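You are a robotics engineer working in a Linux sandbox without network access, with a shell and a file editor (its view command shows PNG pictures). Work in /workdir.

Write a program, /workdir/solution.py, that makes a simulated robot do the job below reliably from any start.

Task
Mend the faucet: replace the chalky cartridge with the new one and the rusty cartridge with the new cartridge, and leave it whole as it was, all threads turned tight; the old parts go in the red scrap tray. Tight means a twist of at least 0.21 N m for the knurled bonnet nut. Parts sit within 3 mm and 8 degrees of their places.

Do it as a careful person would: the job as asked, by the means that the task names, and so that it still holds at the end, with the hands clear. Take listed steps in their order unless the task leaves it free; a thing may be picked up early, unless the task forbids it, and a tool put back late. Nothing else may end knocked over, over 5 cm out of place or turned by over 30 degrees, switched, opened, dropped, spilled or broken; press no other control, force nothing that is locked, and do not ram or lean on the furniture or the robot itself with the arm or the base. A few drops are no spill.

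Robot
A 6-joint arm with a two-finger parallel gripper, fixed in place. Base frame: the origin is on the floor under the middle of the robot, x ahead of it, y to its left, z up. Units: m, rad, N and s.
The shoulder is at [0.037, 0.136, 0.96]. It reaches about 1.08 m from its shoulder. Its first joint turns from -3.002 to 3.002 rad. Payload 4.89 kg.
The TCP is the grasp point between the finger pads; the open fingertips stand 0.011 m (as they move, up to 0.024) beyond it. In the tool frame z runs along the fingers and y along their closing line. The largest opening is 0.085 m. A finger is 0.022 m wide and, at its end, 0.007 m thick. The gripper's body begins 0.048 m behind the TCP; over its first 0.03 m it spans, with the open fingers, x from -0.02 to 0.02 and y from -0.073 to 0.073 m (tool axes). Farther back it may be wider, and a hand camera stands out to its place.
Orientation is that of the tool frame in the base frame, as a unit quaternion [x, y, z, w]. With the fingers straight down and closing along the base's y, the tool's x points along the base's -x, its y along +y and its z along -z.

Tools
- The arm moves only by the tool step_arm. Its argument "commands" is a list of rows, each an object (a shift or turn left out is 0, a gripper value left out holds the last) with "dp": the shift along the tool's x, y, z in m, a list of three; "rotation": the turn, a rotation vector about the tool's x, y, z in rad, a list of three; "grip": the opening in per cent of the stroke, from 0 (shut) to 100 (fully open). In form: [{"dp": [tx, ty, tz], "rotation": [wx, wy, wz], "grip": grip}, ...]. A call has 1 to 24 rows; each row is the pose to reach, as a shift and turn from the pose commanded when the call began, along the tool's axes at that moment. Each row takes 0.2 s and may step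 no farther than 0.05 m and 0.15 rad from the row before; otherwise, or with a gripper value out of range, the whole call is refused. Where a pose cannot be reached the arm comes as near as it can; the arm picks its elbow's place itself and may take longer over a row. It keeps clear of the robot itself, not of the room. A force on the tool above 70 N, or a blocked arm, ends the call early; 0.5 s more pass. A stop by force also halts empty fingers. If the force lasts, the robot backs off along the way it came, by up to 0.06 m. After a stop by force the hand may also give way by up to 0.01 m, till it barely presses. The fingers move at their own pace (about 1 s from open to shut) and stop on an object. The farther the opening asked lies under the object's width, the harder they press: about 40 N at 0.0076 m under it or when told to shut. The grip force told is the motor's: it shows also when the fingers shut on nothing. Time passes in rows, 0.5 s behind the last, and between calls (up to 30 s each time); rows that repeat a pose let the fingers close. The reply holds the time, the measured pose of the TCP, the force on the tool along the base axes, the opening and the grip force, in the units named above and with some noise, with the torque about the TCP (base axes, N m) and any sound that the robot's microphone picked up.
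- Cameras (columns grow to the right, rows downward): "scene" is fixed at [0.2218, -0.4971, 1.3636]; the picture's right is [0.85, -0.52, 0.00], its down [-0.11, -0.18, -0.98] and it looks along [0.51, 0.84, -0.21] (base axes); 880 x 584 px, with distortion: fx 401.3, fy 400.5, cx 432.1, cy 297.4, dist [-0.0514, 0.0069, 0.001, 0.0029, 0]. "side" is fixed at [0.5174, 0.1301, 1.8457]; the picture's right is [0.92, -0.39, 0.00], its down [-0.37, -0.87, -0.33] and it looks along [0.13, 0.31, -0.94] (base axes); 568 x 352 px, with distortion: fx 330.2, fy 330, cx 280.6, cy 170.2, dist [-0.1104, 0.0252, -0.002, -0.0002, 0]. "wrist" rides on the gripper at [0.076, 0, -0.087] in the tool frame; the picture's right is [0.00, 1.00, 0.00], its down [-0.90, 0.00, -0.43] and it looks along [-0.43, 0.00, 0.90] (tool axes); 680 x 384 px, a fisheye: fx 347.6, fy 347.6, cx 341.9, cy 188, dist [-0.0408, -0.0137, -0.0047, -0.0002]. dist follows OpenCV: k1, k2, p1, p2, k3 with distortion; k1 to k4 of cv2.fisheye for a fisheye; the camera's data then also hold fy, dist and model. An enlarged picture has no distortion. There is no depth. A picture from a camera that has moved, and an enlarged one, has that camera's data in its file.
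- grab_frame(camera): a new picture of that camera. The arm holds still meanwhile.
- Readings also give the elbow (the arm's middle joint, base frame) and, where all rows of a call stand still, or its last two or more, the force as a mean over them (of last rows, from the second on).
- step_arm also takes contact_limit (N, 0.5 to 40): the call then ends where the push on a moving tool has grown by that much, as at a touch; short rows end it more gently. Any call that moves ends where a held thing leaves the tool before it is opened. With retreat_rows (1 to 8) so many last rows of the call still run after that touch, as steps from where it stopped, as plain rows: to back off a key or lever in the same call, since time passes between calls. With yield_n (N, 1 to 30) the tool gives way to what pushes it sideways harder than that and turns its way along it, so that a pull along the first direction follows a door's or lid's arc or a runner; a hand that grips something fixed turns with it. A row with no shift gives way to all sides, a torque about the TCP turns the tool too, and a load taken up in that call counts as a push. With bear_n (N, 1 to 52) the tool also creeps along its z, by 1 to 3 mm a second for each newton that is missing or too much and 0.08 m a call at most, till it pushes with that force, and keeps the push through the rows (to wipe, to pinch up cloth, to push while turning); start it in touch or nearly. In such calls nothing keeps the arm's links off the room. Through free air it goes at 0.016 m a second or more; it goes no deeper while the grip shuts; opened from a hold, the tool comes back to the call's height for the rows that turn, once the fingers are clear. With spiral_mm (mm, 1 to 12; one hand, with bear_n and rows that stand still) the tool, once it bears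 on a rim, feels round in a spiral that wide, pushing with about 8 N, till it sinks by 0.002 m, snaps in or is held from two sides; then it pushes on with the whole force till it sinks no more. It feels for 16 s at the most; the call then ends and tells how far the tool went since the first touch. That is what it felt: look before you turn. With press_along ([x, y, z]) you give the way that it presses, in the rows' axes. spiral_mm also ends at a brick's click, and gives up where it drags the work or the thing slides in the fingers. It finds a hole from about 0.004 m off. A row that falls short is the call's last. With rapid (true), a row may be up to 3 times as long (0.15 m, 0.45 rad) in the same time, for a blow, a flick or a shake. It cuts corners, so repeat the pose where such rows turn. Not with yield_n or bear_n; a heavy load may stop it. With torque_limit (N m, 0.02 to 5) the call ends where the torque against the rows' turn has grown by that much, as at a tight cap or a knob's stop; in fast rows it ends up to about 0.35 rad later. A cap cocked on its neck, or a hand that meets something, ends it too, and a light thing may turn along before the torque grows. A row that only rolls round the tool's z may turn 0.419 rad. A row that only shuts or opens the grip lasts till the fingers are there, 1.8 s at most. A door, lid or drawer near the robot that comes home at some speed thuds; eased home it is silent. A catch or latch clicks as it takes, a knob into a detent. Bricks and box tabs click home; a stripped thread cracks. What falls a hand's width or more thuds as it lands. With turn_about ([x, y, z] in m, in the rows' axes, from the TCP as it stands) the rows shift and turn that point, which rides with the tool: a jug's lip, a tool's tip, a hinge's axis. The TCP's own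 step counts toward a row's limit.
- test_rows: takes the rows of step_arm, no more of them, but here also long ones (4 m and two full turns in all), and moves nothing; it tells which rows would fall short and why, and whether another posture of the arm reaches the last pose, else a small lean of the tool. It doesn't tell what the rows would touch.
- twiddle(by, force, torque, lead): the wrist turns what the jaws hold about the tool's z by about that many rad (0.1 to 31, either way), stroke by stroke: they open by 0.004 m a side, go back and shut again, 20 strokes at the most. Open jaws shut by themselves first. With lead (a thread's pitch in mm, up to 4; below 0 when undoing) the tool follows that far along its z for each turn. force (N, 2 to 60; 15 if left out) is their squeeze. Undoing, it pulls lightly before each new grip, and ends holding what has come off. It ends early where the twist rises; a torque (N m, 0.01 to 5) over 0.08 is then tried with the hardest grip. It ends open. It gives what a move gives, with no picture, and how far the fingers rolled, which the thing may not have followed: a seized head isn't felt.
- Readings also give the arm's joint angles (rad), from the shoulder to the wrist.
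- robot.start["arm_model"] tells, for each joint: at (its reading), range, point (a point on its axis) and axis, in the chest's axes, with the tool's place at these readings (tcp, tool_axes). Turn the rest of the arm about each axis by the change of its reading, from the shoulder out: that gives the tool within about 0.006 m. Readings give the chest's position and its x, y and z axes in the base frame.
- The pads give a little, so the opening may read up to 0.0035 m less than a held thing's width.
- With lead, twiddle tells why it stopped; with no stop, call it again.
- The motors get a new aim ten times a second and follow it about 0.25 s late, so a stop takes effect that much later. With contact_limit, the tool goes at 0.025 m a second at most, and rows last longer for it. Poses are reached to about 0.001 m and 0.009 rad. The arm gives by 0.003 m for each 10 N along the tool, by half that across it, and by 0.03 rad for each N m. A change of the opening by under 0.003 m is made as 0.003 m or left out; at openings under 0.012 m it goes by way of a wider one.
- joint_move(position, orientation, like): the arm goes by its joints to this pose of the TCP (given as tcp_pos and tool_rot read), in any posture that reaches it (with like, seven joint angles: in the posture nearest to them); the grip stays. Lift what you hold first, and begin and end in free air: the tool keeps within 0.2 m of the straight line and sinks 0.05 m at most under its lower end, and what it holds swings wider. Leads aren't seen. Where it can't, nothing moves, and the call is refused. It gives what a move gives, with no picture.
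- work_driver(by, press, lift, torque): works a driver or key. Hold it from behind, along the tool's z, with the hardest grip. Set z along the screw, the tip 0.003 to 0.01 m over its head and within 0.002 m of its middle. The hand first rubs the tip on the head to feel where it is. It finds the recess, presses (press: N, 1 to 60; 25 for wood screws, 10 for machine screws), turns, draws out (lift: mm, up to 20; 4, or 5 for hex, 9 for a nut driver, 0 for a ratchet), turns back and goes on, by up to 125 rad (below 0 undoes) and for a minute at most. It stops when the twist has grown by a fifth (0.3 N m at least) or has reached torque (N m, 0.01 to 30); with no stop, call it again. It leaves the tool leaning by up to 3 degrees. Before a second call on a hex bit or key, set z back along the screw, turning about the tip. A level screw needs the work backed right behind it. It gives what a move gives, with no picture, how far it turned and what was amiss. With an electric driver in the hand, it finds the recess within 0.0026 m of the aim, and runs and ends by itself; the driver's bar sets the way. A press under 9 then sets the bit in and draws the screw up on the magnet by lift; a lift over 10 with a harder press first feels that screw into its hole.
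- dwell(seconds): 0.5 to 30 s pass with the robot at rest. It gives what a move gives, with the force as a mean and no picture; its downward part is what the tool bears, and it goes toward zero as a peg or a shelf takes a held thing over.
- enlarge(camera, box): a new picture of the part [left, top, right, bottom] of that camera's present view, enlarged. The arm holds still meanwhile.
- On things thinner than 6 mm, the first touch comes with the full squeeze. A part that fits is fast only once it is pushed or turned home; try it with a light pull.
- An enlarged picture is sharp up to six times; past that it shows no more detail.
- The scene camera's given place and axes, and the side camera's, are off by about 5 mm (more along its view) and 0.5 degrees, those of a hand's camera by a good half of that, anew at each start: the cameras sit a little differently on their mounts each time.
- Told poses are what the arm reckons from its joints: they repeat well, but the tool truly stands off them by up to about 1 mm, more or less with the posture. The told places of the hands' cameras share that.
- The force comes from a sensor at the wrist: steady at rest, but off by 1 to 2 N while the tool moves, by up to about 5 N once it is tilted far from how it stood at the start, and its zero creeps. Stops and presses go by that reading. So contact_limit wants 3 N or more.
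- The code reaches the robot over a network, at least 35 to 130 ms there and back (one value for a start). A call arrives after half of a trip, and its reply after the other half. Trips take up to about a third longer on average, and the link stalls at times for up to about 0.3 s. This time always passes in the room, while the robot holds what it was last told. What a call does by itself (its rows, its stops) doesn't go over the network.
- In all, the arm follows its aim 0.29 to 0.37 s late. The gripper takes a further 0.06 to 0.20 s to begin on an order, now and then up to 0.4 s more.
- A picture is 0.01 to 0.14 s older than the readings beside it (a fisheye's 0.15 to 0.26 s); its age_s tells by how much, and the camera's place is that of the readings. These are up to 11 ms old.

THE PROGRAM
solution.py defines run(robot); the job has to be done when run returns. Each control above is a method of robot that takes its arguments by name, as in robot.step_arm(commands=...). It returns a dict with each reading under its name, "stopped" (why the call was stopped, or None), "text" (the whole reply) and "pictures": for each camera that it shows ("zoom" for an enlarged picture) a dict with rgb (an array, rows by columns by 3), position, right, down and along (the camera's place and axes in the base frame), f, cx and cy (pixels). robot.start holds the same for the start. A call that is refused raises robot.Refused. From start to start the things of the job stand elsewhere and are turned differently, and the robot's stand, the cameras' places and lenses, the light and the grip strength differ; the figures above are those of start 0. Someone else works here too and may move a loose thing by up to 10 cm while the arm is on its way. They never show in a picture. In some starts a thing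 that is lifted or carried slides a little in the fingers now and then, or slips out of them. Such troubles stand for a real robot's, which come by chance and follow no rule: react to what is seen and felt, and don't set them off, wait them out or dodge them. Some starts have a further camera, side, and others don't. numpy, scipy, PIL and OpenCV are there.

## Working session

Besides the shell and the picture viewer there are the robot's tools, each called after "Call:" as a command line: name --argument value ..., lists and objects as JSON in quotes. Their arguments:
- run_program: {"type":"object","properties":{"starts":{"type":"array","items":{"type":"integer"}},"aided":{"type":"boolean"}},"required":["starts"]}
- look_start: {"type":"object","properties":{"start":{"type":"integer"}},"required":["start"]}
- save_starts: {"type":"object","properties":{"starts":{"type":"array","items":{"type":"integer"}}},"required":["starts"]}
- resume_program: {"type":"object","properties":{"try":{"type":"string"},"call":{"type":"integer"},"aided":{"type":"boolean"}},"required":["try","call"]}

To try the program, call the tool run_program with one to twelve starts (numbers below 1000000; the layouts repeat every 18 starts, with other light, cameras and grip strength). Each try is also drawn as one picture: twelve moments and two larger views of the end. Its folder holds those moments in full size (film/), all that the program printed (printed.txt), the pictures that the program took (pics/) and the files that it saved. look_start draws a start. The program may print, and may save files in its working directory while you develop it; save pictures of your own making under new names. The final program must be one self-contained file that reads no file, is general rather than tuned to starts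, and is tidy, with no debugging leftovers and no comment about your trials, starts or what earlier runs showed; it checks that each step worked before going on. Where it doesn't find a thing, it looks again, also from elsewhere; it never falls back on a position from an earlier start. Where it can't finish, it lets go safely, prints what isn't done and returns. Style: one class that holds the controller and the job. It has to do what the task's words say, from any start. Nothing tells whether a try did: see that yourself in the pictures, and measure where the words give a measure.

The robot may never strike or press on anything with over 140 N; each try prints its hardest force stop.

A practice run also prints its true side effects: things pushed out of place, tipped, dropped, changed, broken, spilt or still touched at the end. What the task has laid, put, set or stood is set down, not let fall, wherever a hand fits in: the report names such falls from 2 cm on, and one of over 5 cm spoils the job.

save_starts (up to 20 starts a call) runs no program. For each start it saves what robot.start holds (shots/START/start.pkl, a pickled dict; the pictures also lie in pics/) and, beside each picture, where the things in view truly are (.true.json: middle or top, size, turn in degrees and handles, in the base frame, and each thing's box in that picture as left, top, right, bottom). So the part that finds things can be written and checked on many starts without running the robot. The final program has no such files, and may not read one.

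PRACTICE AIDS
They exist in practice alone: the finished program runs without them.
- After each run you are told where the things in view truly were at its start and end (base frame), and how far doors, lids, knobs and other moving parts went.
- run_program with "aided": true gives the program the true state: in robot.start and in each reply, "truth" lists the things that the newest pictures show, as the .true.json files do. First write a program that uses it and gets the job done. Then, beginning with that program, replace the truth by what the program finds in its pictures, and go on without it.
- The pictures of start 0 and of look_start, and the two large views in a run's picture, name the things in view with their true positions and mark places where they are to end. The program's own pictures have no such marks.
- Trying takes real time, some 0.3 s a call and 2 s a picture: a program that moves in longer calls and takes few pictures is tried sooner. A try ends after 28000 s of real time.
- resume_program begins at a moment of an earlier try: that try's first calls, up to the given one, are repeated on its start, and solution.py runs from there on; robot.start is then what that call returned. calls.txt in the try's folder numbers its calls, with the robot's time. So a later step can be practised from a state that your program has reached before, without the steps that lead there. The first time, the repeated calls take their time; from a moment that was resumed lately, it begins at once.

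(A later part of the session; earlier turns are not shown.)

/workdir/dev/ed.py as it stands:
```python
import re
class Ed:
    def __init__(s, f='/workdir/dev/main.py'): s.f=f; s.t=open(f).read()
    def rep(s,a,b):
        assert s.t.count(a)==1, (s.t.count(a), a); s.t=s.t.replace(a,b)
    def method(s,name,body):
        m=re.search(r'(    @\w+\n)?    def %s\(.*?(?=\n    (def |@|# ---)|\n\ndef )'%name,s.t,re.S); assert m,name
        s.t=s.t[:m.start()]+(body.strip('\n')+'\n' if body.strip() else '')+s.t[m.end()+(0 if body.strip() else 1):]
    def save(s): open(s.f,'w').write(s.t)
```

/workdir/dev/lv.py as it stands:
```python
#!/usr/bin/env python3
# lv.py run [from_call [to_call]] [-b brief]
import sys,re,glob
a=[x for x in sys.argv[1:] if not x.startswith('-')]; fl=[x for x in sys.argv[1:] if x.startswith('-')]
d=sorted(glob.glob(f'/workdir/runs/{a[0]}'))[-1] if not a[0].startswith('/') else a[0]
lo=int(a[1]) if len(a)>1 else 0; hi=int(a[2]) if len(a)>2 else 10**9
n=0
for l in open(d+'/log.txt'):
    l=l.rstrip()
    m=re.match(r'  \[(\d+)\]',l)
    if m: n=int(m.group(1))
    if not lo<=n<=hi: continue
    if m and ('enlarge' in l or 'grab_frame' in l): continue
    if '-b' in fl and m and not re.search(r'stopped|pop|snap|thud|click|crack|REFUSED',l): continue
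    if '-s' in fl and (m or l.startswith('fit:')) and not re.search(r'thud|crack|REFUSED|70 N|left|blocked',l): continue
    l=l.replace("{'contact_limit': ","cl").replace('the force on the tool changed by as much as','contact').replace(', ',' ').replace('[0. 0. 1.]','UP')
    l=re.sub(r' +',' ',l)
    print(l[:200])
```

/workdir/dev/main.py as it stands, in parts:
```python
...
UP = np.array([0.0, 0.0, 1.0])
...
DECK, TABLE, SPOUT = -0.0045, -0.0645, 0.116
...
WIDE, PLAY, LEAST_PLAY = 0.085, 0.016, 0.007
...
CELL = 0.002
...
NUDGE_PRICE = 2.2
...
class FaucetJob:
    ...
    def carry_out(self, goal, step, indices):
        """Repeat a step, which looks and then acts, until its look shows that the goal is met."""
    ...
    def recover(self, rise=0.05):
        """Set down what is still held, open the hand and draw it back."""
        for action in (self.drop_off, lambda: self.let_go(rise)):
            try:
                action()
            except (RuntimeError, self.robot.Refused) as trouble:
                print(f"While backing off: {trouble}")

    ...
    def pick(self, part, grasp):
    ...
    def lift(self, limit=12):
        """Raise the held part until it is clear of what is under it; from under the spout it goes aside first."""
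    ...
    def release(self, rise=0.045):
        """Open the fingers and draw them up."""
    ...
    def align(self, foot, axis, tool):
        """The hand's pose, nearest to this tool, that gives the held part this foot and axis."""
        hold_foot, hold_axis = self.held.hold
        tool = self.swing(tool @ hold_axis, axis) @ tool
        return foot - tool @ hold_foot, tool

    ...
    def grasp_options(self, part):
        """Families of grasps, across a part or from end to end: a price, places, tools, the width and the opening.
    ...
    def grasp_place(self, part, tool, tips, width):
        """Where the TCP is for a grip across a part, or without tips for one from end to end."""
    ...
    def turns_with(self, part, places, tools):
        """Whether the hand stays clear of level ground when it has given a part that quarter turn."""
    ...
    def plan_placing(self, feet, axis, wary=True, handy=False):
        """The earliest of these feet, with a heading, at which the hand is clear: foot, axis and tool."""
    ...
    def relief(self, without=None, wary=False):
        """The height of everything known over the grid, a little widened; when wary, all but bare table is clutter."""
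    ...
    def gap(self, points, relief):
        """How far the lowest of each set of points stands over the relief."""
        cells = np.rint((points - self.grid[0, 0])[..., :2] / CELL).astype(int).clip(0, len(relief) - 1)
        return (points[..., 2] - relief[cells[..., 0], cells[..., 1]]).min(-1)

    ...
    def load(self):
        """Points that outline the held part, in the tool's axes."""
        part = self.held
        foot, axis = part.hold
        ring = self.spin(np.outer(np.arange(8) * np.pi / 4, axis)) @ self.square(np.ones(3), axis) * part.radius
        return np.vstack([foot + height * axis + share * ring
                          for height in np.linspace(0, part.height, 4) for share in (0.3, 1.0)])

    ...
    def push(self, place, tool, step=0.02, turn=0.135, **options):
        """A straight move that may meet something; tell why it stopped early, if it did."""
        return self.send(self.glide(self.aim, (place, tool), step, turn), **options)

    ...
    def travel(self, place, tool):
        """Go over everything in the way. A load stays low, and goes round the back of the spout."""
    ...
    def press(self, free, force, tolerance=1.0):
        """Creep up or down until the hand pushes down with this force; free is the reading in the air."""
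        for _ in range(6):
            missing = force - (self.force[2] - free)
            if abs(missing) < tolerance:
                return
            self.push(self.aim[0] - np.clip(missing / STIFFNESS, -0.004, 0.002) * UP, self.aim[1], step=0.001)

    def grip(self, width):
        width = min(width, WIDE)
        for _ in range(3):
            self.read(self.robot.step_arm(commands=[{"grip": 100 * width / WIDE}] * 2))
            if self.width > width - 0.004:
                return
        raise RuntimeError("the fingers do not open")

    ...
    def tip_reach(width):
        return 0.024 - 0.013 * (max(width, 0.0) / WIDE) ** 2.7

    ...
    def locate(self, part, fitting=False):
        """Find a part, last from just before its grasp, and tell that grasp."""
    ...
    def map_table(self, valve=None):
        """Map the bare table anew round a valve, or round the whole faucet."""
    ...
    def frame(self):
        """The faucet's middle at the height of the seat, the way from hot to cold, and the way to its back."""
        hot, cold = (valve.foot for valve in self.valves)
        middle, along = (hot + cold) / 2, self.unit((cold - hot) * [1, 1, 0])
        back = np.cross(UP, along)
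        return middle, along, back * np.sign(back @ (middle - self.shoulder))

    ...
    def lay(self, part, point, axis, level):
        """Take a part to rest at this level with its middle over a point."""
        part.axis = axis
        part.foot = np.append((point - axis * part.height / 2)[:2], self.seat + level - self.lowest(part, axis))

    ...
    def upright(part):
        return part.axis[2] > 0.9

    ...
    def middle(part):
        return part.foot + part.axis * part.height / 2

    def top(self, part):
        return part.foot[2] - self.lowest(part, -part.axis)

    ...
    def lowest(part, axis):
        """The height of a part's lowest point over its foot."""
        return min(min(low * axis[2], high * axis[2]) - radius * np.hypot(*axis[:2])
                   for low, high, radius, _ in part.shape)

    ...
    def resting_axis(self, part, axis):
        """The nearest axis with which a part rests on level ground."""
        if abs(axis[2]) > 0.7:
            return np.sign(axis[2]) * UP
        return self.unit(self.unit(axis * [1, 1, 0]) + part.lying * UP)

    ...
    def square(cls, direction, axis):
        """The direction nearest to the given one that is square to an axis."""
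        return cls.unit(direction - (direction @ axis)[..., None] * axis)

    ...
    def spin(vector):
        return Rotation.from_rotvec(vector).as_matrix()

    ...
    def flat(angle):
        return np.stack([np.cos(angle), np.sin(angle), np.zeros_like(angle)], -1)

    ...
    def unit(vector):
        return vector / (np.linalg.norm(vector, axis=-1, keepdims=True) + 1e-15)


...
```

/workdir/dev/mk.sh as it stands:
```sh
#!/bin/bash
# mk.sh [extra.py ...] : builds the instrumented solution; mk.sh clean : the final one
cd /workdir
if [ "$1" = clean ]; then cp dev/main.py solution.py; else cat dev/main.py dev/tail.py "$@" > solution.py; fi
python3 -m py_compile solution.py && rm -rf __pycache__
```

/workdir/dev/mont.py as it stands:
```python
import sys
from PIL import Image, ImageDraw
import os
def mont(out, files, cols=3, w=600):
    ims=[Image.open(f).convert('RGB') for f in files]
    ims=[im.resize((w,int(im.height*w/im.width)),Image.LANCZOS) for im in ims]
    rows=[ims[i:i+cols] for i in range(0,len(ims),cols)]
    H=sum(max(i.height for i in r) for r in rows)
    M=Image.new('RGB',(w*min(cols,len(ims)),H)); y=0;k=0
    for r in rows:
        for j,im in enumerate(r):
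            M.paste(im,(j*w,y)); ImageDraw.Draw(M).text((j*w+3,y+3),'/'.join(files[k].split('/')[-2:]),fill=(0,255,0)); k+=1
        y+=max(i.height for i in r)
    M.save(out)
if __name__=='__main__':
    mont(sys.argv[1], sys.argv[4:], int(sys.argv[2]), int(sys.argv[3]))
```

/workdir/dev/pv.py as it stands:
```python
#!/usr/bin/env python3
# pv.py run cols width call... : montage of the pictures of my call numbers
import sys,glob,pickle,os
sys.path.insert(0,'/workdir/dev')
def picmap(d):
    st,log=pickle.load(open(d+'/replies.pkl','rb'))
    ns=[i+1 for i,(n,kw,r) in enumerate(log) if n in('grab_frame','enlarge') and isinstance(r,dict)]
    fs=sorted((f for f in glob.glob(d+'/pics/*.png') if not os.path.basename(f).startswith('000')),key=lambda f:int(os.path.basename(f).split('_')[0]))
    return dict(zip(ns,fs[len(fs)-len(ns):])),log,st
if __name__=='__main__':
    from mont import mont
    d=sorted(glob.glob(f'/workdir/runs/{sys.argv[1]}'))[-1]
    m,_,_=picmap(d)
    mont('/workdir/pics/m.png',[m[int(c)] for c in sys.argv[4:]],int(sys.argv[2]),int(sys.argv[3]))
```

```bash
cd /workdir/dev; cat > e7.py <<'EOF'
from ed import Ed
e=Ed()
e.method('grasp_options','''    def grasp_options(self, part):
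        """Families of grasps, each with a price, places, tools, the width and the opening.

        They go across a part, or from end to end: straight, or for a slim one also along the deck's walls.
        The dearest, of no width, only lays the shut fingertips on top of it.
        """
        lying = abs(part.axis[2]) < 0.7
        along = np.arctan2(*self.frame()[1][1::-1])
        first = np.arctan2(*part.axis[1::-1]) if lying else along
        skew = np.clip((along - first + np.pi / 4) % (np.pi / 2) - np.pi / 4, -0.48, 0.48)
        leans, headings = np.meshgrid([1e-4, 0.13, 0.26, 0.39, 0.5, 0.65, 0.8, 1.0], np.arange(24) * np.pi / 12)
        flats = self.flat(first + headings.ravel())
        ways = np.sin(leans.reshape(-1, 1)) * flats - np.cos(leans.reshape(-1, 1)) * UP
        grips = part.grips if lying else part.grips[:1]
        families = [(0.2 * rank, np.cross(ways, part.axis), ways, grip, 0.0) for rank, grip in enumerate(grips)]
        for turn in (0.0, skew)[:1 + (part.height > 4 * part.radius)] if lying else ():
            y, slack = self.spin(turn * UP) @ part.axis, min(0.006, 0.019 * (0.56 - abs(turn)) / 0.56)
            families += [(0.4 + abs(turn) + 50 * abs(offset), y + 0 * ways, self.square(ways, y), (None, part.height),
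                          offset) for offset in (0.0, slack, -slack)]
        for price, y, z, (tips, width), offset in families:
            tools = self.tools(np.vstack([y, -y]), np.vstack([z, z]))
            places = self.grasp_place(part, tools, tips, width) + offset * tools[..., 0]
            yield price, places, tools, width, width + PLAY
            yield price + 0.45, places, tools, width, width + LEAST_PLAY
        tools = self.tools(np.cross(self.flat(along + headings.ravel()), UP), -UP + 0 * ways)[::len(leans[0])]
        crown = np.append(self.middle(part)[:2], self.top(part) + self.tip_reach(0.0))
        for offset in (0.0, 0.005, -0.005):
            yield NUDGE_PRICE + 50 * abs(offset), crown + offset * tools[..., 0], tools, 0.0, 0.0
''')
e.rep("grips=[(0.0345, 0.0137), (0.004, 0.0186)]","grips=[(0.0345, 0.0137), (0.004, 0.0186), (-0.004, 0.0186)]")
e.rep("NUDGE_PRICE = 2.2","NUDGE_PRICE = 2.5")
e.save()
EOF
python3 e7.py;  python3 mc.py c;  python3 mc.py h | head -2; python3 mc.py n | head -2
```

```text
back+0 -90:19/16/0.2 -60:19/16/0.6 -45:19/7/2.1 -38:0/0/3.1 -32:0/0/3.1 -26:64/16/2.9 -20:64/16/2.9 -14:64/16/3.3 -7:64/16/3.2 0:64/16/3.1 7:64/16/3.2 14:64/16/2.8 20:64/16/2.1 26:64/16/1.9 32:14/7/1.5 38:14/16/0.8 45:14/16/0.7 60:14/16/0.4 90:14/16/0.0 22s
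back+4 -90:19/16/0.2 -60:19/16/0.5 -45:19/16/1.0 -38:19/7/2.6 -32:0/0/3.1 -26:64/16/1.9 -20:64/16/2.1 -14:64/16/2.8 -7:64/16/2.7 0:64/16/2.5 7:64/16/2.7 14:64/16/2.0 20:64/16/1.8 26:14/7/1.5 32:14/16/1.0 38:14/16/0.7 45:14/16/0.6 60:14/16/0.3 90:14/16/0.0 21s
back+8 -90:19/16/0.2 -60:19/16/0.5 -45:19/16/0.8 -38:19/7/1.3 -32:64/16/1.9 -26:64/16/1.9 -20:64/16/1.8 -14:64/16/2.0 -7:64/16/1.9 0:64/16/1.7 7:64/16/1.6 14:64/16/1.7 20:14/7/1.5 26:14/16/1.0 32:14/16/0.7 38:14/16/0.7 45:14/16/0.4 60:14/16/0.3 90:14/16/0.0 23s
back+14 -90:19/16/0.2 -60:19/16/0.3 -45:19/16/0.6 -38:19/16/0.8 -32:19/7/1.4 -26:64/16/1.9 -20:64/16/1.8 -14:64/16/1.7 -7:64/16/1.6 0:64/16/1.4 7:64/16/1.4 14:64/16/1.7 20:14/16/0.7 26:14/16/0.7 32:14/16/0.4 38:14/16/0.4 45:14/16/0.4 60:14/16/0.1 90:14/16/0.0 19s
back+0 -90:43/16/0.2 -60:43/16/0.5 -45:43/16/0.8 -38:43/16/1.2 -32:43/16/2.5 -26:0/0/2.5 -20:0/0/2.5 -14:71/16/1.7 -7:71/16/1.3 0:71/16/1.1 7:71/16/1.2 14:71/16/1.3 20:71/16/2.5 26:0/0/2.5 32:44/7/2.3 38:44/7/1.1 45:44/16/0.7 60:44/16/0.3 90:44/16/0.0 16s
back+4 -90:43/16/0.2 -60:43/16/0.5 -45:43/16/0.6 -38:43/16/0.8 -32:43/16/1.2 -26:43/16/2.5 -20:71/16/1.4 -14:71/16/1.3 -7:71/16/1.0 0:71/16/0.9 7:71/16/1.0 14:71/16/1.2 20:71/16/1.3 26:71/16/2.2 32:44/7/1.2 38:44/16/0.7 45:44/16/0.7 60:44/16/0.3 90:44/16/0.0 15s
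back+0 -90:0/0/4.4 -60:0/0/3.1 -45:0/0/2.8 -38:0/0/2.8 -32:0/0/2.8 -26:0/0/2.8 -20:16/16/2.5 -14:16/16/1.6 -7:16/16/1.4 0:16/16/1.3 7:16/16/1.4 14:16/16/1.6 20:16/16/2.5 26:0/0/2.8 32:0/0/2.8 38:0/0/2.8 45:0/0/2.8 60:0/0/3.1 90:33/16/1.7 17s
back+4 -90:0/0/3.1 -60:0/0/2.8 -45:0/0/2.8 -38:0/0/2.8 -32:0/0/2.8 -26:16/7/2.1 -20:16/16/1.6 -14:16/16/1.3 -7:16/16/1.2 0:16/16/1.1 7:16/16/1.2 14:16/16/1.3 20:16/16/1.6 26:16/7/1.8 32:0/0/2.8 38:0/0/2.8 45:0/0/2.8 60:33/7/2.7 90:33/16/0.9 15s
```

```bash
cd /workdir/dev; cat > e8.py <<'EOF'
from ed import Ed
e=Ed()
e.method('grasp_options','''    def grasp_options(self, part):
        """Families of grasps, each with a price, places, tools, the width and the opening.

        They go across a part or, if it lies, from end to end: straight, or for a slim one along the deck's walls.
        The dearest, of no width, only lays the shut fingertips on top of it.
        """
        lying = abs(part.axis[2]) < 0.7
        along = np.arctan2(*self.frame()[1][1::-1])
        first = np.arctan2(*part.axis[1::-1]) if lying else along
        leans, headings = np.meshgrid([1e-4, 0.13, 0.26, 0.39, 0.5, 0.65, 0.8, 1.0], np.arange(24) * np.pi / 12)
        ways = np.sin(leans.reshape(-1, 1)) * self.flat(first + headings.ravel()) - np.cos(leans.reshape(-1, 1)) * UP
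        grips = part.grips if lying else part.grips[:1]
        families = [(0.2 * rank, np.cross(ways, part.axis), ways, grip, 0.0) for rank, grip in enumerate(grips)]
        if lying:
            to_walls = np.clip((along - first + np.pi / 4) % (np.pi / 2) - np.pi / 4, -0.48, 0.48)
            for skew in (0.0, to_walls) if part.height > 4 * part.radius else (0.0,):
                y, slack = self.spin(skew * UP) @ part.axis, min(0.006, 0.019 - 0.034 * abs(skew))
                families += [(0.4 + abs(skew) + 50 * abs(offset), y + 0 * ways, self.square(ways, y),
                              (None, part.height), offset) for offset in (0.0, slack, -slack)]
            tools = self.tools(self.flat(along + headings[:, 0]), np.tile(-UP, (24, 1)))
            crown = np.append(self.middle(part)[:2], self.top(part) + self.tip_reach(0.0))
            for offset in (0.0, 0.005):
                yield NUDGE_PRICE + 50 * offset, crown + offset * tools[..., 0], tools, 0.0, 0.0
        for price, y, z, (tips, width), offset in families:
            tools = self.tools(np.vstack([y, -y]), np.vstack([z, z]))
            places = self.grasp_place(part, tools, tips, width) + offset * tools[..., 0]
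            yield price, places, tools, width, width + PLAY
            yield price + 0.45, places, tools, width, width + LEAST_PLAY
''')
e.rep("""            useful = leans < part.lean if self.upright(part) else self.turns_with(part, places, tools)
""","""            useful = leans < part.lean if self.upright(part) else self.turns_with(part, places, tools) & (width > 0)
""")
e.rep("""    def pick(self, part, grasp):
        part.tried.append(grasp)
""","""    def pick(self, part, grasp):
        if not grasp.width:
            self.nudge(part, grasp)
            raise RuntimeError(f"the {part.name} lay too tight for the fingers")
        part.tried.append(grasp)
""")
e.rep('''    def take(self, part):
''','''    def nudge(self, part, touch):
        """Draw a lying part toward more room with the fingertips on its top; sideways it rolls half as far."""
        ground = part.foot[2] + self.lowest(part, part.axis)
        room = sum((1 + wary) * ndimage.distance_transform_edt(np.abs(self.relief(part, wary) - ground) < 0.005)
                   for wary in (False, True))
        axes = np.array([self.unit(part.axis * [1, 1, 0]), self.unit(np.cross(UP, part.axis))])
        moves = np.array([(along, across) for along in (0.0, -0.035, 0.035) for across in (-0.008, 0.008)])
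        move = moves[room[self.cells(self.middle(part) + moves @ axes)].argmax()]
        self.grip(0.0)
        self.travel(touch.place + 0.015 * UP, touch.tool)
        free = self.force[2]
        self.push(touch.place - 0.004 * UP, touch.tool, step=0.001, contact_limit=3)
        self.press(free, 5.0, tolerance=2.0)
        self.push(self.aim[0] + move * [1, 2] @ axes, touch.tool, step=0.003, contact_limit=12)
        self.push(self.aim[0] + 0.015 * UP, touch.tool, step=0.002)
        part.foot = part.foot + move @ axes
        part.tried.clear()

    def take(self, part):
''')
e.method('gap','''    def gap(self, points, relief):
        """How far the lowest of each set of points stands over the relief."""
        return (points[..., 2] - relief[self.cells(points)]).min(-1)

    def cells(self, points):
        indices = np.rint((points - self.grid[0, 0]) / CELL).astype(int).clip(0, len(self.grid) - 1)
        return indices[..., 0], indices[..., 1]
''')
e.save()
EOF
python3 e8.py;  python3 mc.py c | head -1
cat > drop.py <<'EOF'
LIMIT=900
import random as _rd
def scenario(job, px):
    """drops one kind of part near obstacles again and again, and takes it up again"""
    rnd = _rd.Random(int(abs(px.start['tcp_pos'][0]) * 1e4) + SEED)
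    if not (job.carry_out('find', job.find_faucet, ()) and job.carry_out('spares', job.find_spares, ())): return
    job.map_table(job.valves[0])
    def take(part):
        def step():
            job.pick(part, job.locate(part)); job.lift(limit=40); return True
        return job.carry_out('take', step, ())
    parts = job.spares[:] if KIND == 'c' else [job.valves[0].handle]
    part = parts.pop()
    if not take(part): return
    for k in range(N):
        m, al, bk = job.frame(); part.valve = job.valves[0]
        where = rnd.choice(WHERE)
        r, b, h = dict(back=(rnd.uniform(-.15, .15), rnd.uniform(.095, .13), TABLE), left=(rnd.uniform(-.2, -.185), rnd.uniform(-.02, .07), TABLE),
                       deck=(rnd.uniform(-.07, .07), rnd.uniform(0, .06), DECK))[where]
        axis = job.resting_axis(part, part.axis); tool = job.align(np.zeros(3), axis, job.aim[1])[1]
        foot = m + r * al + b * bk + (max(h + 0.035, DECK + 0.005) - job.lowest(part, axis)) * UP - axis * [1, 1, 0] * part.height / 2
        try:
            foot, axis, tool = job.plan_placing(foot[None], axis, wary=False)
            job.travel(*job.align(foot, axis, tool))
        except RuntimeError as e:
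            print('skip', e)
            if job.held is None and not take(part): return
            continue
        job.held = None; job.grip(job.width + 0.012); px.dwell(seconds=2.0)
        job.lay(part, job.middle(part), axis, TABLE); part.lost = True; job.release(); n0 = px.n
        ok = take(part); print('DROP', k, where, 'ok' if ok else 'FAIL', px.n - n0)
        if not ok:
            if not parts: return
            part = parts.pop()
            if not take(part): return
    job.recover()
SEED=0; KIND='c'; N=9; WHERE=['back','back','back','left','deck']
EOF
./mk.sh dev/drop.py
```

```text
back+0 -90:19/16/0.2 -60:19/16/0.6 -45:19/7/2.1 -38:0/0/3.1 -32:0/0/3.1 -26:64/16/2.9 -20:64/16/2.9 -14:64/16/3.3 -7:64/16/3.2 0:64/16/3.1 7:64/16/3.2 14:64/16/2.8 20:64/16/2.1 26:64/16/1.9 32:14/7/1.5 38:14/16/0.8 45:14/16/0.7 60:14/16/0.4 90:14/16/0.0 21s
```

Call:
run_program --starts '[200,201,202,203,204,205,206,207,208,209]' --aided true

```text
start 200: the program ran to its end; ended at 1245 s after 778 calls; force stops 0; side effects: none; picture: runs/023_start200/film.png
truly, at the start (base frame, m): demonstration faucet middle [0.334, 0.672, 0.849], turned -42.0 degrees; new cartridge middle [0.055, 0.888, 0.772], turned -21.0 degrees; new cartridge middle [0.153, 0.913, 0.804], turned 80.0 degrees; hot handle middle [0.258, 0.741, 0.86], turned -42.0 degrees; cold handle middle [0.409, 0.604, 0.86], turned -42.0 degrees; scrap top [0.529, 0.464, 0.764], turned -48.0 degrees; red scrap tray middle [0.529, 0.464, 0.772], turned -48.0 degrees
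truly, at the end (base frame, m): demonstration faucet middle [0.334, 0.672, 0.849], turned -42.0 degrees; new cartridge middle [0.37, 0.751, 0.772], turned -128.0 degrees; new cartridge middle [0.702, 0.42, 0.772], turned 103.0 degrees; hot handle middle [0.258, 0.741, 0.86], turned -42.0 degrees; cold handle middle [0.409, 0.604, 0.86], turned -42.0 degrees; scrap top [0.529, 0.464, 0.764], turned -48.0 degrees; grey tailpiece middle [0.813, 0.474, 0.82], turned 135.0 degrees; grey union nut middle [0.813, 0.474, 0.801], turned -45.0 degrees; grey pipe union middle [0.813, 0.474, 0.782], turned -45.0 degrees; spare tailpiece o-ring middle [0.873, 0.4, 0.791], turned -45.0 degrees; spare tailpiece middle [0.873, 0.4, 0.776], turned -45.0 degrees; red scrap tray middle [0.529, 0.464, 0.772], turned -48.0 degrees; spare union nut middle [0.93, 0.35, 0.774], turned -45.0 degrees; white ball valve handle middle [0.933, 0.537, 0.819], turned to 0.0 degrees (shut 90.0, open 0.0); white ball valve middle [0.933, 0.537, 0.793], turned -37.0 degrees; blue parts tray middle [0.629, 0.665, 0.77], turned -43.0 degrees
truly, parts that move: desk sign back leaf turns from -20 (shut) to 0 (open) degrees: 0 at the start, 0 to 0 on the way, 0 at the end; white ball valve handle turns from 90 (shut) to 0 (open) degrees: 0 at the start, 0 to 0 on the way, 0 at the end
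[96] take: no way to grasp the new cartridge
[327] DROP 0 back ok 249
[355] DROP 1 left ok 24
[391] DROP 2 back ok 32
[421] DROP 3 back ok 26
[454] DROP 4 deck ok 29
[484] DROP 5 back ok 26
[513] DROP 6 back ok 25
[543] DROP 7 back ok 26
[673] take: cannot make out the new cartridge
[766] DROP 8 back ok 219

start 201: the program ran to its end; ended at 688 s after 390 calls; force stops 0; side effects: none; picture: runs/023_start201/film.png
truly, at the start (base frame, m): demonstration faucet middle [0.274, 0.626, 0.849], turned -45.0 degrees; new cartridge middle [0.114, 0.771, 0.804], turned -63.0 degrees; new cartridge middle [0.035, 0.78, 0.804], turned -169.0 degrees; hot handle middle [0.202, 0.698, 0.86], turned -45.0 degrees; cold handle middle [0.347, 0.555, 0.86], turned -45.0 degrees; scrap top [0.495, 0.398, 0.764], turned -50.0 degrees
truly, at the end (base frame, m): demonstration faucet middle [0.274, 0.626, 0.849], turned -45.0 degrees; new cartridge middle [0.114, 0.771, 0.804], turned -63.0 degrees; new cartridge middle [0.424, 0.735, 0.772], turned -177.0 degrees; hot handle middle [0.202, 0.698, 0.86], turned -45.0 degrees; cold handle middle [0.347, 0.555, 0.86], turned -45.0 degrees; scrap top [0.495, 0.398, 0.764], turned -50.0 degrees; outlet tailpiece middle [0.364, 0.826, 0.791], turned -159.0 degrees; outlet union nut middle [0.357, 0.843, 0.791], turned 21.0 degrees; clear check valve middle [0.335, 0.9, 0.791], turned 21.0 degrees; red desk sign middle [0.583, 0.825, 0.807], turned -61.0 degrees; desk sign back leaf middle [0.601, 0.835, 0.807], turned to 0.0 degrees (shut -20.0, open 0.0); blue parts tray middle [0.559, 0.594, 0.77], turned -43.0 degrees; inlet union nut middle [0.313, 0.957, 0.791], turned -159.0 degrees; inlet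 tailpiece middle [0.307, 0.975, 0.791], turned 21.0 degrees; wooden dowel middle [0.672, 0.636, 0.764], turned -39.0 degrees; faucet leaflet middle [0.522, 1.077, 0.893], turned -44.0 degrees
truly, parts that move: desk sign back leaf turns from -20 (shut) to 0 (open) degrees: 0 at the start, 0 to 0 on the way, 0 at the end
[100] take: the fingers met something
[109] DROP 0 back ok 33
[140] DROP 1 deck ok 26
[170] DROP 2 left ok 26
[198] DROP 3 deck ok 24
[226] DROP 4 back ok 24
[258] DROP 5 back ok 28
[290] DROP 6 back ok 28
[320] DROP 7 back ok 26
[349] take: missed the new cartridge
[380] DROP 8 back ok 56
[387] While backing off: no ground under the new cartridge where it was expected

start 202: the program ran to its end; ended at 1035 s after 644 calls; force stops 0; side effects: none; picture: runs/023_start202/film.png
truly, at the start (base frame, m): demonstration faucet middle [0.293, 0.613, 0.849], turned -46.0 degrees; new cartridge middle [0.039, 0.841, 0.804], turned -18.0 degrees; new cartridge middle [0.03, 0.764, 0.772], turned -55.0 degrees; hot handle middle [0.222, 0.687, 0.86], turned -46.0 degrees; cold handle middle [0.363, 0.54, 0.86], turned -46.0 degrees; scrap top [0.456, 0.385, 0.764], turned -25.0 degrees; red scrap tray middle [0.456, 0.385, 0.772], turned -25.0 degrees; grey tailpiece middle [0.742, 0.403, 0.82], turned 135.0 degrees; grey union nut middle [0.742, 0.403, 0.801], turned -45.0 degrees; grey pipe union middle [0.742, 0.403, 0.782], turned -45.0 degrees
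truly, at the end (base frame, m): demonstration faucet middle [0.293, 0.613, 0.849], turned -46.0 degrees; new cartridge middle [0.547, 0.573, 0.776], turned -71.0 degrees; new cartridge middle [0.155, 0.716, 0.772], turned -67.0 degrees; hot handle middle [0.222, 0.687, 0.86], turned -46.0 degrees; cold handle middle [0.363, 0.54, 0.86], turned -46.0 degrees; scrap top [0.456, 0.385, 0.764], turned -25.0 degrees; blue parts tray middle [0.558, 0.594, 0.77], turned -43.0 degrees; wooden dowel middle [0.672, 0.636, 0.764], turned -39.0 degrees; red scrap tray middle [0.456, 0.385, 0.772], turned -25.0 degrees; red desk sign middle [0.583, 0.825, 0.807], turned -61.0 degrees; grey tailpiece middle [0.742, 0.403, 0.82], turned 135.0 degrees; grey union nut middle [0.742, 0.403, 0.801], turned -45.0 degrees; grey pipe union middle [0.742, 0.403, 0.782], turned -45.0 degrees; desk sign back leaf middle [0.601, 0.835, 0.807], turned to 0.0 degrees (shut -20.0, open 0.0); long pipe stub middle [0.785, 0.7, 0.777], turned 136.0 degrees; white ball valve handle middle [0.863, 0.467, 0.819], turned to 0.0 degrees (shut 90.0, open 0.0)
truly, parts that move: desk sign back leaf turns from -20 (shut) to 0 (open) degrees: 0 at the start, 0 to 0 on the way, 0 at the end; white ball valve handle turns from 90 (shut) to 0 (open) degrees: 0 at the start, 0 to 0 on the way, 0 at the end; torch button slides from 0 (shut) to 3 (open) mm: -0 at the start, -0 to -0 on the way, -0 at the end
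[106] take: no way to grasp the new cartridge
[130] take: the fingers met something
[148] take: no way to grasp the new cartridge
[174] take: the fingers met something
[189] DROP 0 left FAIL 100
[226] DROP 1 back ok 24
[256] DROP 2 back ok 26
[290] DROP 3 left ok 30
[320] take: missed the new cartridge
[351] DROP 4 back ok 57
[379] DROP 5 left ok 24
[407] DROP 6 back ok 24
[437] DROP 7 deck ok 26
[584] take: cannot find the new cartridge
[641] DROP 8 back ok 200
[642] While backing off: the new cartridge slipped out

start 203: the program ran to its end; ended at 789 s after 478 calls; force stops 0; side effects: none; picture: runs/023_start203/film.png
truly, at the start (base frame, m): demonstration faucet middle [0.663, 0.341, 0.849], turned -27.0 degrees; new cartridge middle [0.575, 0.544, 0.772], turned 126.0 degrees; new cartridge middle [0.483, 0.681, 0.772], turned 24.0 degrees; hot handle middle [0.572, 0.387, 0.86], turned -27.0 degrees; cold handle middle [0.754, 0.295, 0.86], turned -27.0 degrees; scrap top [0.857, 0.12, 0.764], turned -39.0 degrees
truly, at the end (base frame, m): demonstration faucet middle [0.663, 0.341, 0.849], turned -27.0 degrees; new cartridge middle [0.765, 0.468, 0.772], turned 36.0 degrees; new cartridge middle [0.513, 0.506, 0.792], turned -136.0 degrees; hot handle middle [0.572, 0.387, 0.86], turned -27.0 degrees; cold handle middle [0.754, 0.295, 0.86], turned -27.0 degrees; scrap top [0.857, 0.12, 0.764], turned -39.0 degrees; outlet tailpiece middle [0.753, 0.578, 0.791], turned -159.0 degrees; outlet union nut middle [0.746, 0.596, 0.791], turned 21.0 degrees; clear check valve middle [0.724, 0.653, 0.791], turned 21.0 degrees; red desk sign middle [0.972, 0.577, 0.807], turned -61.0 degrees; inlet union nut middle [0.702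, 0.71, 0.791], turned -159.0 degrees; blue parts tray middle [0.948, 0.346, 0.77], turned -43.0 degrees; desk sign back leaf middle [0.99, 0.587, 0.807], turned to 0.0 degrees (shut -20.0, open 0.0); inlet tailpiece middle [0.696, 0.727, 0.791], turned 21.0 degrees; wooden dowel middle [1.061, 0.389, 0.764], turned -39.0 degrees; plywood cartridge holder middle [0.453, 0.571, 0.772], turned -56.0 degrees
truly, parts that move: desk sign back leaf turns from -20 (shut) to 0 (open) degrees: 0 at the start, 0 to 0 on the way, 0 at the end; kit box left side turns from 90 (shut) to 0 (open) degrees: -0 at the start, -0 to -0 on the way, -0 at the end; kit box left back ear turns from 90 (shut) to 0 (open) degrees: -0 at the start, -0 to -0 on the way, -0 at the end; kit box left front ear turns from 90 (shut) to 0 (open) degrees: -0 at the start, -0 to -0 on the way, -0 at the end; kit box left lid wing turns from 90 (shut) to 0 (open) degrees: 0 at the start, 0 to 0 on the way, 0 at the end
[32] find: a pose is out of reach
[231] DROP 0 back ok 26
[262] DROP 1 back ok 27
[291] DROP 2 back ok 25
[321] DROP 3 left ok 25
[351] DROP 4 back ok 26
[380] DROP 5 back ok 25
[409] DROP 6 back ok 25
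[439] DROP 7 back ok 26
[467] DROP 8 deck ok 24

start 204: the program ran to its end; ended at 748 s after 452 calls; force stops 0; side effects: none; picture: runs/023_start204/film.png
truly, at the start (base frame, m): demonstration faucet middle [0.349, 0.678, 0.849], turned -43.0 degrees; new cartridge middle [0.206, 0.949, 0.772], turned -33.0 degrees; new cartridge middle [0.176, 0.809, 0.804], turned -114.0 degrees; hot handle middle [0.274, 0.747, 0.86], turned -43.0 degrees; cold handle middle [0.424, 0.609, 0.86], turned -43.0 degrees; scrap top [0.547, 0.438, 0.764], turned -57.0 degrees; red scrap tray middle [0.547, 0.438, 0.772], turned -57.0 degrees
truly, at the end (base frame, m): demonstration faucet middle [0.349, 0.678, 0.849], turned -43.0 degrees; new cartridge middle [0.214, 0.778, 0.792], turned 77.0 degrees; new cartridge middle [0.74, 0.363, 0.772], turned 139.0 degrees; hot handle middle [0.274, 0.747, 0.86], turned -43.0 degrees; cold handle middle [0.424, 0.609, 0.86], turned -43.0 degrees; scrap top [0.547, 0.438, 0.764], turned -57.0 degrees; grey tailpiece middle [0.813, 0.474, 0.82], turned 135.0 degrees; grey union nut middle [0.813, 0.474, 0.801], turned -45.0 degrees; grey pipe union middle [0.813, 0.474, 0.782], turned -45.0 degrees; spare tailpiece o-ring middle [0.873, 0.4, 0.791], turned -45.0 degrees; spare tailpiece middle [0.873, 0.4, 0.776], turned -45.0 degrees; spare union nut middle [0.93, 0.35, 0.774], turned -45.0 degrees; red scrap tray middle [0.547, 0.438, 0.772], turned -57.0 degrees; white ball valve handle middle [0.933, 0.537, 0.819], turned to 0.0 degrees (shut 90.0, open 0.0); white ball valve middle [0.933, 0.537, 0.793], turned -37.0 degrees; lid middle [1.004, 0.438, 0.799], turned -55.0 degrees
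truly, parts that move: desk sign back leaf turns from -20 (shut) to 0 (open) degrees: 0 at the start, 0 to 0 on the way, 0 at the end; white ball valve handle turns from 90 (shut) to 0 (open) degrees: 0 at the start, 0 to 0 on the way, 0 at the end
[106] DROP 0 back ok 26
[134] DROP 1 back ok 24
[162] DROP 2 deck ok 24
[182] take: no way to grasp the new cartridge
[309] DROP 3 left FAIL 143
[347] DROP 4 back ok 26
[377] DROP 5 back ok 26
[377] skip no room to put the new cartridge
[407] DROP 7 back ok 26
[440] DROP 8 back ok 29

start 205: the program ran to its end; ended at 626 s after 369 calls; force stops 0; side effects: none; picture: runs/023_start205/film.png
truly, at the start (base frame, m): demonstration faucet middle [0.335, 0.614, 0.849], turned -46.0 degrees; new cartridge middle [0.106, 0.93, 0.772], turned 13.0 degrees; new cartridge middle [0.101, 0.756, 0.772], turned 134.0 degrees; hot handle middle [0.265, 0.688, 0.86], turned -46.0 degrees; cold handle middle [0.405, 0.54, 0.86], turned -46.0 degrees; scrap top [0.538, 0.377, 0.764], turned -29.0 degrees
truly, at the end (base frame, m): demonstration faucet middle [0.335, 0.614, 0.849], turned -46.0 degrees; new cartridge middle [0.479, 0.718, 0.772], turned 31.0 degrees; new cartridge middle [0.101, 0.756, 0.772], turned 134.0 degrees; hot handle middle [0.265, 0.688, 0.86], turned -46.0 degrees; cold handle middle [0.405, 0.54, 0.86], turned -46.0 degrees; scrap top [0.538, 0.377, 0.764], turned -29.0 degrees; outlet tailpiece middle [0.435, 0.826, 0.791], turned -159.0 degrees; outlet union nut middle [0.428, 0.843, 0.791], turned 21.0 degrees; clear check valve middle [0.406, 0.9, 0.791], turned 21.0 degrees; red desk sign middle [0.654, 0.825, 0.807], turned -61.0 degrees; desk sign back leaf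 middle [0.672, 0.835, 0.807], turned to 0.0 degrees (shut -20.0, open 0.0); blue parts tray middle [0.629, 0.594, 0.77], turned -43.0 degrees; inlet union nut middle [0.384, 0.957, 0.791], turned -159.0 degrees; inlet tailpiece middle [0.377, 0.974, 0.791], turned 21.0 degrees; wooden dowel middle [0.742, 0.636, 0.764], turned -39.0 degrees; plywood cartridge holder middle [0.173, 0.82, 0.772], turned -52.0 degrees
truly, parts that move: desk sign back leaf turns from -20 (shut) to 0 (open) degrees: 0 at the start, 0 to 0 on the way, 0 at the end; kit box lid flap turns from 90 (shut) to 0 (open) degrees: -0 at the start, -0 to -0 on the way, -0 at the end
[109] DROP 0 back ok 26
[141] DROP 1 deck ok 28
[142] skip the new cartridge slipped out
[142] take: no way to grasp the new cartridge
[206] DROP 3 back ok 26
[236] DROP 4 back ok 26
[266] DROP 5 back ok 26
[295] DROP 6 back ok 25
[323] DROP 7 back ok 24
[356] DROP 8 back ok 29

start 206: the program ran to its end; ended at 941 s after 595 calls; force stops 0; side effects: fc new hot on the floor; picture: runs/023_start206/film.png
truly, at the start (base frame, m): demonstration faucet middle [0.657, 0.375, 0.849], turned -47.0 degrees; new cartridge middle [0.469, 0.575, 0.804], turned 20.0 degrees; new cartridge middle [0.399, 0.505, 0.772], turned 157.0 degrees; hot handle middle [0.587, 0.449, 0.86], turned -47.0 degrees; cold handle middle [0.727, 0.3, 0.86], turned -47.0 degrees; scrap top [0.897, 0.142, 0.764], turned -73.0 degrees
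truly, at the end (base frame, m): demonstration faucet middle [0.657, 0.374, 0.849], turned -47.0 degrees; new cartridge middle [-0.011, 0.635, 0.012], turned 10.0 degrees; new cartridge middle [0.644, 0.516, 0.772], turned -97.0 degrees; hot handle middle [0.587, 0.449, 0.86], turned -47.0 degrees; cold handle middle [0.726, 0.299, 0.86], turned -47.0 degrees; scrap top [0.897, 0.142, 0.764], turned -73.0 degrees; outlet tailpiece middle [0.753, 0.578, 0.791], turned -159.0 degrees; outlet union nut middle [0.746, 0.596, 0.791], turned 21.0 degrees; clear check valve middle [0.724, 0.653, 0.791], turned 21.0 degrees; inlet union nut middle [0.702, 0.71, 0.791], turned -159.0 degrees; inlet tailpiece middle [0.696, 0.727, 0.791], turned 21.0 degrees; plywood cartridge holder middle [0.474, 0.559, 0.772], turned -45.0 degrees; red desk sign middle [0.972, 0.577, 0.807], turned -61.0 degrees; desk sign back leaf middle [0.99, 0.587, 0.807], turned to 0.0 degrees (shut -20.0, open 0.0); blue parts tray middle [0.948, 0.346, 0.77], turned -43.0 degrees; faucet leaflet middle [0.869, 0.841, 0.893], turned -44.0 degrees
truly, parts that move: desk sign back leaf turns from -20 (shut) to 0 (open) degrees: 0 at the start, 0 to 0 on the way, 0 at the end; kit box left back ear turns from 90 (shut) to 0 (open) degrees: -0 at the start, -0 to -0 on the way, -0 at the end; kit box left lid wing turns from 90 (shut) to 0 (open) degrees: 0 at the start, 0 to 0 on the way, 0 at the end; kit box left side turns from 90 (shut) to 0 (open) degrees: -0 at the start, -0 to -0 on the way, -0 at the end; kit box left front ear turns from 90 (shut) to 0 (open) degrees: -0 at the start, -0 to 0.2 on the way, 0.2 at the end
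[105] DROP 0 back ok 26
[126] take: no way to grasp the new cartridge
[253] DROP 1 back FAIL 144
[294] DROP 2 back ok 28
[359] take: no way to grasp the new cartridge
[595] DROP 3 left FAIL 297

start 207: the program ran to its end; ended at 827 s after 476 calls; force stops 0; side effects: none; picture: runs/023_start207/film.png
truly, at the start (base frame, m): demonstration faucet middle [0.339, 0.659, 0.849], turned -54.0 degrees; new cartridge middle [0.2, 0.877, 0.804], turned -27.0 degrees; new cartridge middle [0.065, 0.939, 0.772], turned -109.0 degrees; hot handle middle [0.278, 0.741, 0.86], turned -54.0 degrees; cold handle middle [0.4, 0.577, 0.86], turned -54.0 degrees; scrap top [0.541, 0.464, 0.764], turned -70.0 degrees
truly, at the end (base frame, m): demonstration faucet middle [0.339, 0.659, 0.849], turned -54.0 degrees; new cartridge middle [0.711, 0.36, 0.772], turned 33.0 degrees; new cartridge middle [0.324, 0.621, 0.832], turned -30.0 degrees; hot handle middle [0.278, 0.741, 0.86], turned -54.0 degrees; cold handle middle [0.4, 0.577, 0.86], turned -54.0 degrees; scrap top [0.541, 0.464, 0.764], turned -70.0 degrees; grey tailpiece middle [0.813, 0.474, 0.82], turned 135.0 degrees; grey union nut middle [0.813, 0.474, 0.801], turned -45.0 degrees; grey pipe union middle [0.813, 0.474, 0.782], turned -45.0 degrees; spare tailpiece o-ring middle [0.873, 0.4, 0.791], turned -45.0 degrees; spare tailpiece middle [0.873, 0.4, 0.776], turned -45.0 degrees; red scrap tray middle [0.541, 0.464, 0.772], turned -70.0 degrees; spare union nut middle [0.93, 0.35, 0.774], turned -45.0 degrees; white ball valve handle middle [0.933, 0.537, 0.819], turned to 0.0 degrees (shut 90.0, open 0.0); white ball valve middle [0.933, 0.537, 0.793], turned -37.0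 degrees; lid middle [1.004, 0.438, 0.799], turned -55.0 degrees
truly, parts that move: kit box lid flap turns from 90 (shut) to 0 (open) degrees: -0 at the start, -0 to -0 on the way, -0 at the end; desk sign back leaf turns from -20 (shut) to 0 (open) degrees: 0 at the start, 0 to 0 on the way, 0 at the end; white ball valve handle turns from 90 (shut) to 0 (open) degrees: 0 at the start, 0 to 0 on the way, 0 at the end
[119] DROP 0 deck ok 29
[152] DROP 1 back ok 29
[185] DROP 2 left ok 29
[217] take: the new cartridge lay too tight for the fingers
[296] take: no way to grasp the new cartridge
[361] DROP 3 deck FAIL 171
[370] skip no room to put the new cartridge
[399] DROP 5 back ok 25
[401] skip the new cartridge slipped out
[428] skip no room to put the new cartridge
[455] take: the fingers met something
[464] DROP 8 back ok 32

start 208: the program ran to its end; ended at 601 s after 329 calls; force stops 0; side effects: none; picture: runs/023_start208/film.png
truly, at the start (base frame, m): demonstration faucet middle [0.423, 0.596, 0.849], turned -41.0 degrees; new cartridge middle [0.187, 0.919, 0.772], turned 42.0 degrees; new cartridge middle [0.205, 0.777, 0.792], turned -35.0 degrees; hot handle middle [0.347, 0.663, 0.86], turned -41.0 degrees; cold handle middle [0.5, 0.529, 0.86], turned -41.0 degrees; scrap top [0.663, 0.396, 0.764], turned -17.0 degrees; red scrap tray middle [0.663, 0.396, 0.772], turned -17.0 degrees
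truly, at the end (base frame, m): demonstration faucet middle [0.423, 0.596, 0.849], turned -41.0 degrees; new cartridge middle [0.56, 0.719, 0.772], turned -117.0 degrees; new cartridge middle [0.205, 0.777, 0.792], turned -35.0 degrees; hot handle middle [0.347, 0.663, 0.86], turned -41.0 degrees; cold handle middle [0.5, 0.529, 0.86], turned -41.0 degrees; scrap top [0.663, 0.396, 0.764], turned -17.0 degrees; outlet tailpiece middle [0.505, 0.826, 0.791], turned -159.0 degrees; outlet union nut middle [0.499, 0.843, 0.791], turned 21.0 degrees; red desk sign middle [0.725, 0.825, 0.807], turned -61.0 degrees; blue parts tray middle [0.7, 0.594, 0.77], turned -43.0 degrees; clear check valve middle [0.477, 0.9, 0.791], turned 21.0 degrees; desk sign back leaf middle [0.743, 0.835, 0.807], turned to 0.0 degrees (shut -20.0, open 0.0); wooden dowel middle [0.813, 0.636, 0.764], turned -39.0 degrees; inlet union nut middle [0.455, 0.957, 0.791], turned -159.0 degrees; inlet tailpiece middle [0.448, 0.975, 0.791], turned 21.0 degrees; red scrap tray middle [0.663, 0.396, 0.772], turned -17.0 degrees
truly, parts that move: desk sign back leaf turns from -20 (shut) to 0 (open) degrees: 0 at the start, 0 to 0 on the way, 0 at the end; kit box lid flap turns from 90 (shut) to 0 (open) degrees: -0 at the start, -0 to -0 on the way, -0 at the end
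[106] DROP 0 back ok 25
[139] DROP 1 back ok 29
[169] DROP 2 back ok 26
[201] DROP 3 back ok 28
[230] DROP 4 back ok 25
[260] DROP 5 back ok 26
[260] skip no room to put the new cartridge
[290] DROP 7 back ok 26
[319] DROP 8 back ok 25

start 209: the program ran to its end; ended at 647 s after 378 calls; force stops 0; side effects: none; picture: runs/023_start209/film.png
truly, at the start (base frame, m): demonstration faucet middle [0.332, 0.592, 0.849], turned -37.0 degrees; new cartridge middle [0.119, 0.856, 0.804], turned 75.0 degrees; new cartridge middle [0.221, 0.8, 0.804], turned -10.0 degrees; hot handle middle [0.25, 0.652, 0.86], turned -37.0 degrees; cold handle middle [0.414, 0.531, 0.86], turned -37.0 degrees; scrap top [0.556, 0.393, 0.764], turned -23.0 degrees
truly, at the end (base frame, m): demonstration faucet middle [0.332, 0.592, 0.849], turned -37.0 degrees; new cartridge middle [0.464, 0.732, 0.772], turned -104.0 degrees; new cartridge middle [0.221, 0.8, 0.804], turned -10.0 degrees; hot handle middle [0.25, 0.652, 0.86], turned -37.0 degrees; cold handle middle [0.414, 0.531, 0.86], turned -37.0 degrees; scrap top [0.556, 0.393, 0.764], turned -23.0 degrees; outlet tailpiece middle [0.436, 0.827, 0.791], turned -158.0 degrees; outlet union nut middle [0.429, 0.844, 0.791], turned 22.0 degrees; clear check valve middle [0.406, 0.901, 0.791], turned 22.0 degrees; red desk sign middle [0.654, 0.825, 0.807], turned -61.0 degrees; blue parts tray middle [0.63, 0.594, 0.77], turned -43.0 degrees; desk sign back leaf middle [0.672, 0.835, 0.807], turned to 0.0 degrees (shut -20.0, open 0.0); inlet union nut middle [0.384, 0.958, 0.791], turned -158.0 degrees; inlet tailpiece middle [0.377, 0.975, 0.791], turned 22.0 degrees; wooden dowel middle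 [0.742, 0.636, 0.764], turned -39.0 degrees; plywood cartridge holder middle [0.165, 0.847, 0.772], turned -53.0 degrees
truly, parts that move: desk sign back leaf turns from -20 (shut) to 0 (open) degrees: 0 at the start, 0 to 0 on the way, 0 at the end
[103] DROP 0 deck ok 24
[133] DROP 1 back ok 26
[167] DROP 2 back ok 30
[197] DROP 3 back ok 26
[225] DROP 4 deck ok 24
[257] DROP 5 back ok 28
[287] DROP 6 left ok 26
[317] DROP 7 back ok 26
[338] take: no way to grasp the new cartridge
[364] DROP 8 back ok 43
```

```bash
cd /workdir/dev; cat > tv.sh <<'EOF'
#!/bin/bash
# tv.sh run from to : the story without fits
python3 /workdir/dev/lv.py $1 $2 $3 -s | grep -E "PRINT|TRUTH|^search|^pick|plan_grasp|thud|crack" | sed 's/Trouble while trying to //; s/new cartridge/nc/; s/  */ /g' | cut -c1-${4:-170}
EOF
chmod +x tv.sh; echo 200; ./tv.sh 023_start200 76 327; echo 203;  python3 lv.py 023_start203 26 34 | cut -c1-150 | grep -v "^fit"; echo 204; ./tv.sh 023_start204 164 200
```

```text
200
search nc [0.4656 0.7299 0.7687] [-0.9714 0.2236 0.0797]
PRINT take: no way to grasp the nc
search nc [0.3873 0.7304 0.77 ] [-0.656 0.7501 0.0831]
PRINT take: no way to grasp the nc
search nc [0.3872 0.7305 0.7704] [-0.6572 0.7495 0.0796]
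PRINT take: no way to grasp the nc
search nc [0.3873 0.7305 0.77 ] [-0.6568 0.7498 0.0796]
PRINT take: no way to grasp the nc
search nc [0.3873 0.7303 0.7703] [-0.6574 0.7494 0.0782]
PRINT take: no way to grasp the nc
search nc [0.3873 0.7303 0.77 ] [-0.6563 0.75 0.0825]
PRINT take: no way to grasp the nc
search nc [0.3872 0.7305 0.7702] [-0.6565 0.7499 0.0814]
PRINT take: no way to grasp the nc
search nc [0.3872 0.7305 0.7704] [-0.6574 0.7494 0.0782]
plan_grasp: nc [0.1524 0.9104 0.8324] z[ 0.0275 0.1267 -0.9916] y[-0.9772 0.2123 -0. ] w0.0137 useful True cost 1.53
plan_grasp: nc [0.1524 0.9099 0.8324] z[ 0.0275 0.1267 -0.9916] y[-0.9772 0.2123 -0. ] w0.0137 useful True cost 1.53
pick nc [0.1529 0.9123 0.7728] UP
PRINT DROP 0 back ok 249
TRUTH nc [0.224 0.828 0.856] yaw 80.0 tilt 1
203
 [31] t37 24r p[-0.1601 0.6421 1.1814] q6 -0.136 F[0.5 0.0 -0.1] Tz-0.03 w0.0852
 [32] t39 12r p[-0.4201 0.4825 1.2127] q6 -0.119 F[-0.1 0.7 -0.2] Tz-0.03 w0.0852
PRINT Trouble while trying to find: a pose is out of reach
 [33] t41 5r p[-0.4197 0.4827 1.1359] q6 -0.119 F[0.3 0.1 0.8] Tz-0.01 w0.0852
 [34] t46 20r p[0.1477 0.6342 1.2178] q6 -0.106 F[-0.5 0.0 0.2] Tz0.0 w0.0852
204
search nc [0.2024 0.7966 0.7611] UP
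PRINT take: no way to grasp the nc
search nc [0.214 0.7785 0.7626] UP
PRINT take: no way to grasp the nc
```

```bash
cd /workdir/dev; python3 - <<'EOF'
from pv import picmap
for r,lo,hi in (('023_start200',76,100),('023_start204',164,184)):
    p,_,_=picmap('/workdir/runs/'+r); print(r,[n for n in p if lo<=n<=hi])
import json,glob
f=sorted(glob.glob('/workdir/shots/0/**/*.true.json',recursive=True))[0]
for t in json.load(open(f)):
    if 'faucet' in str(t.get('name')) : print(t)
EOF
```

```text
023_start200 [81, 82, 83, 84, 85, 86, 87, 88, 92, 96, 100]
023_start204 [169, 170, 171, 172, 173, 174, 175, 178, 182]Traceback (most recent call last):
  File "<stdin>", line 7, in <module>
AttributeError: 'str' object has no attribute 'get'
```

```bash
cd /workdir/dev; python3 - <<'EOF'
from pv import picmap
from mont import mont
a,_,_=picmap('/workdir/runs/023_start200'); b,_,_=picmap('/workdir/runs/023_start204')
mont('/workdir/pics/m.png',[a[81],a[92],a[96],b[169],b[178],b[182]],3,420)
import json,glob
f=sorted(glob.glob('/workdir/shots/0/**/*.true.json',recursive=True))[0]
d=json.load(open(f)); 
for t in (d if isinstance(d,list) else d.get('things',list(d.values())[-1])):
    if 'faucet' in str(t)[:60] : print(str(t)[:400])
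EOF
```

```text
{'name': 'demonstration faucet', 'centre': [0.655, 0.356, 0.849], 'size': [0.32, 0.15, 0.178], 'yaw': -64.0, 'tilt': 0, 'foot_top_z': [0.76, 0.938], 'box': [340, 381, 470, 472]}
```

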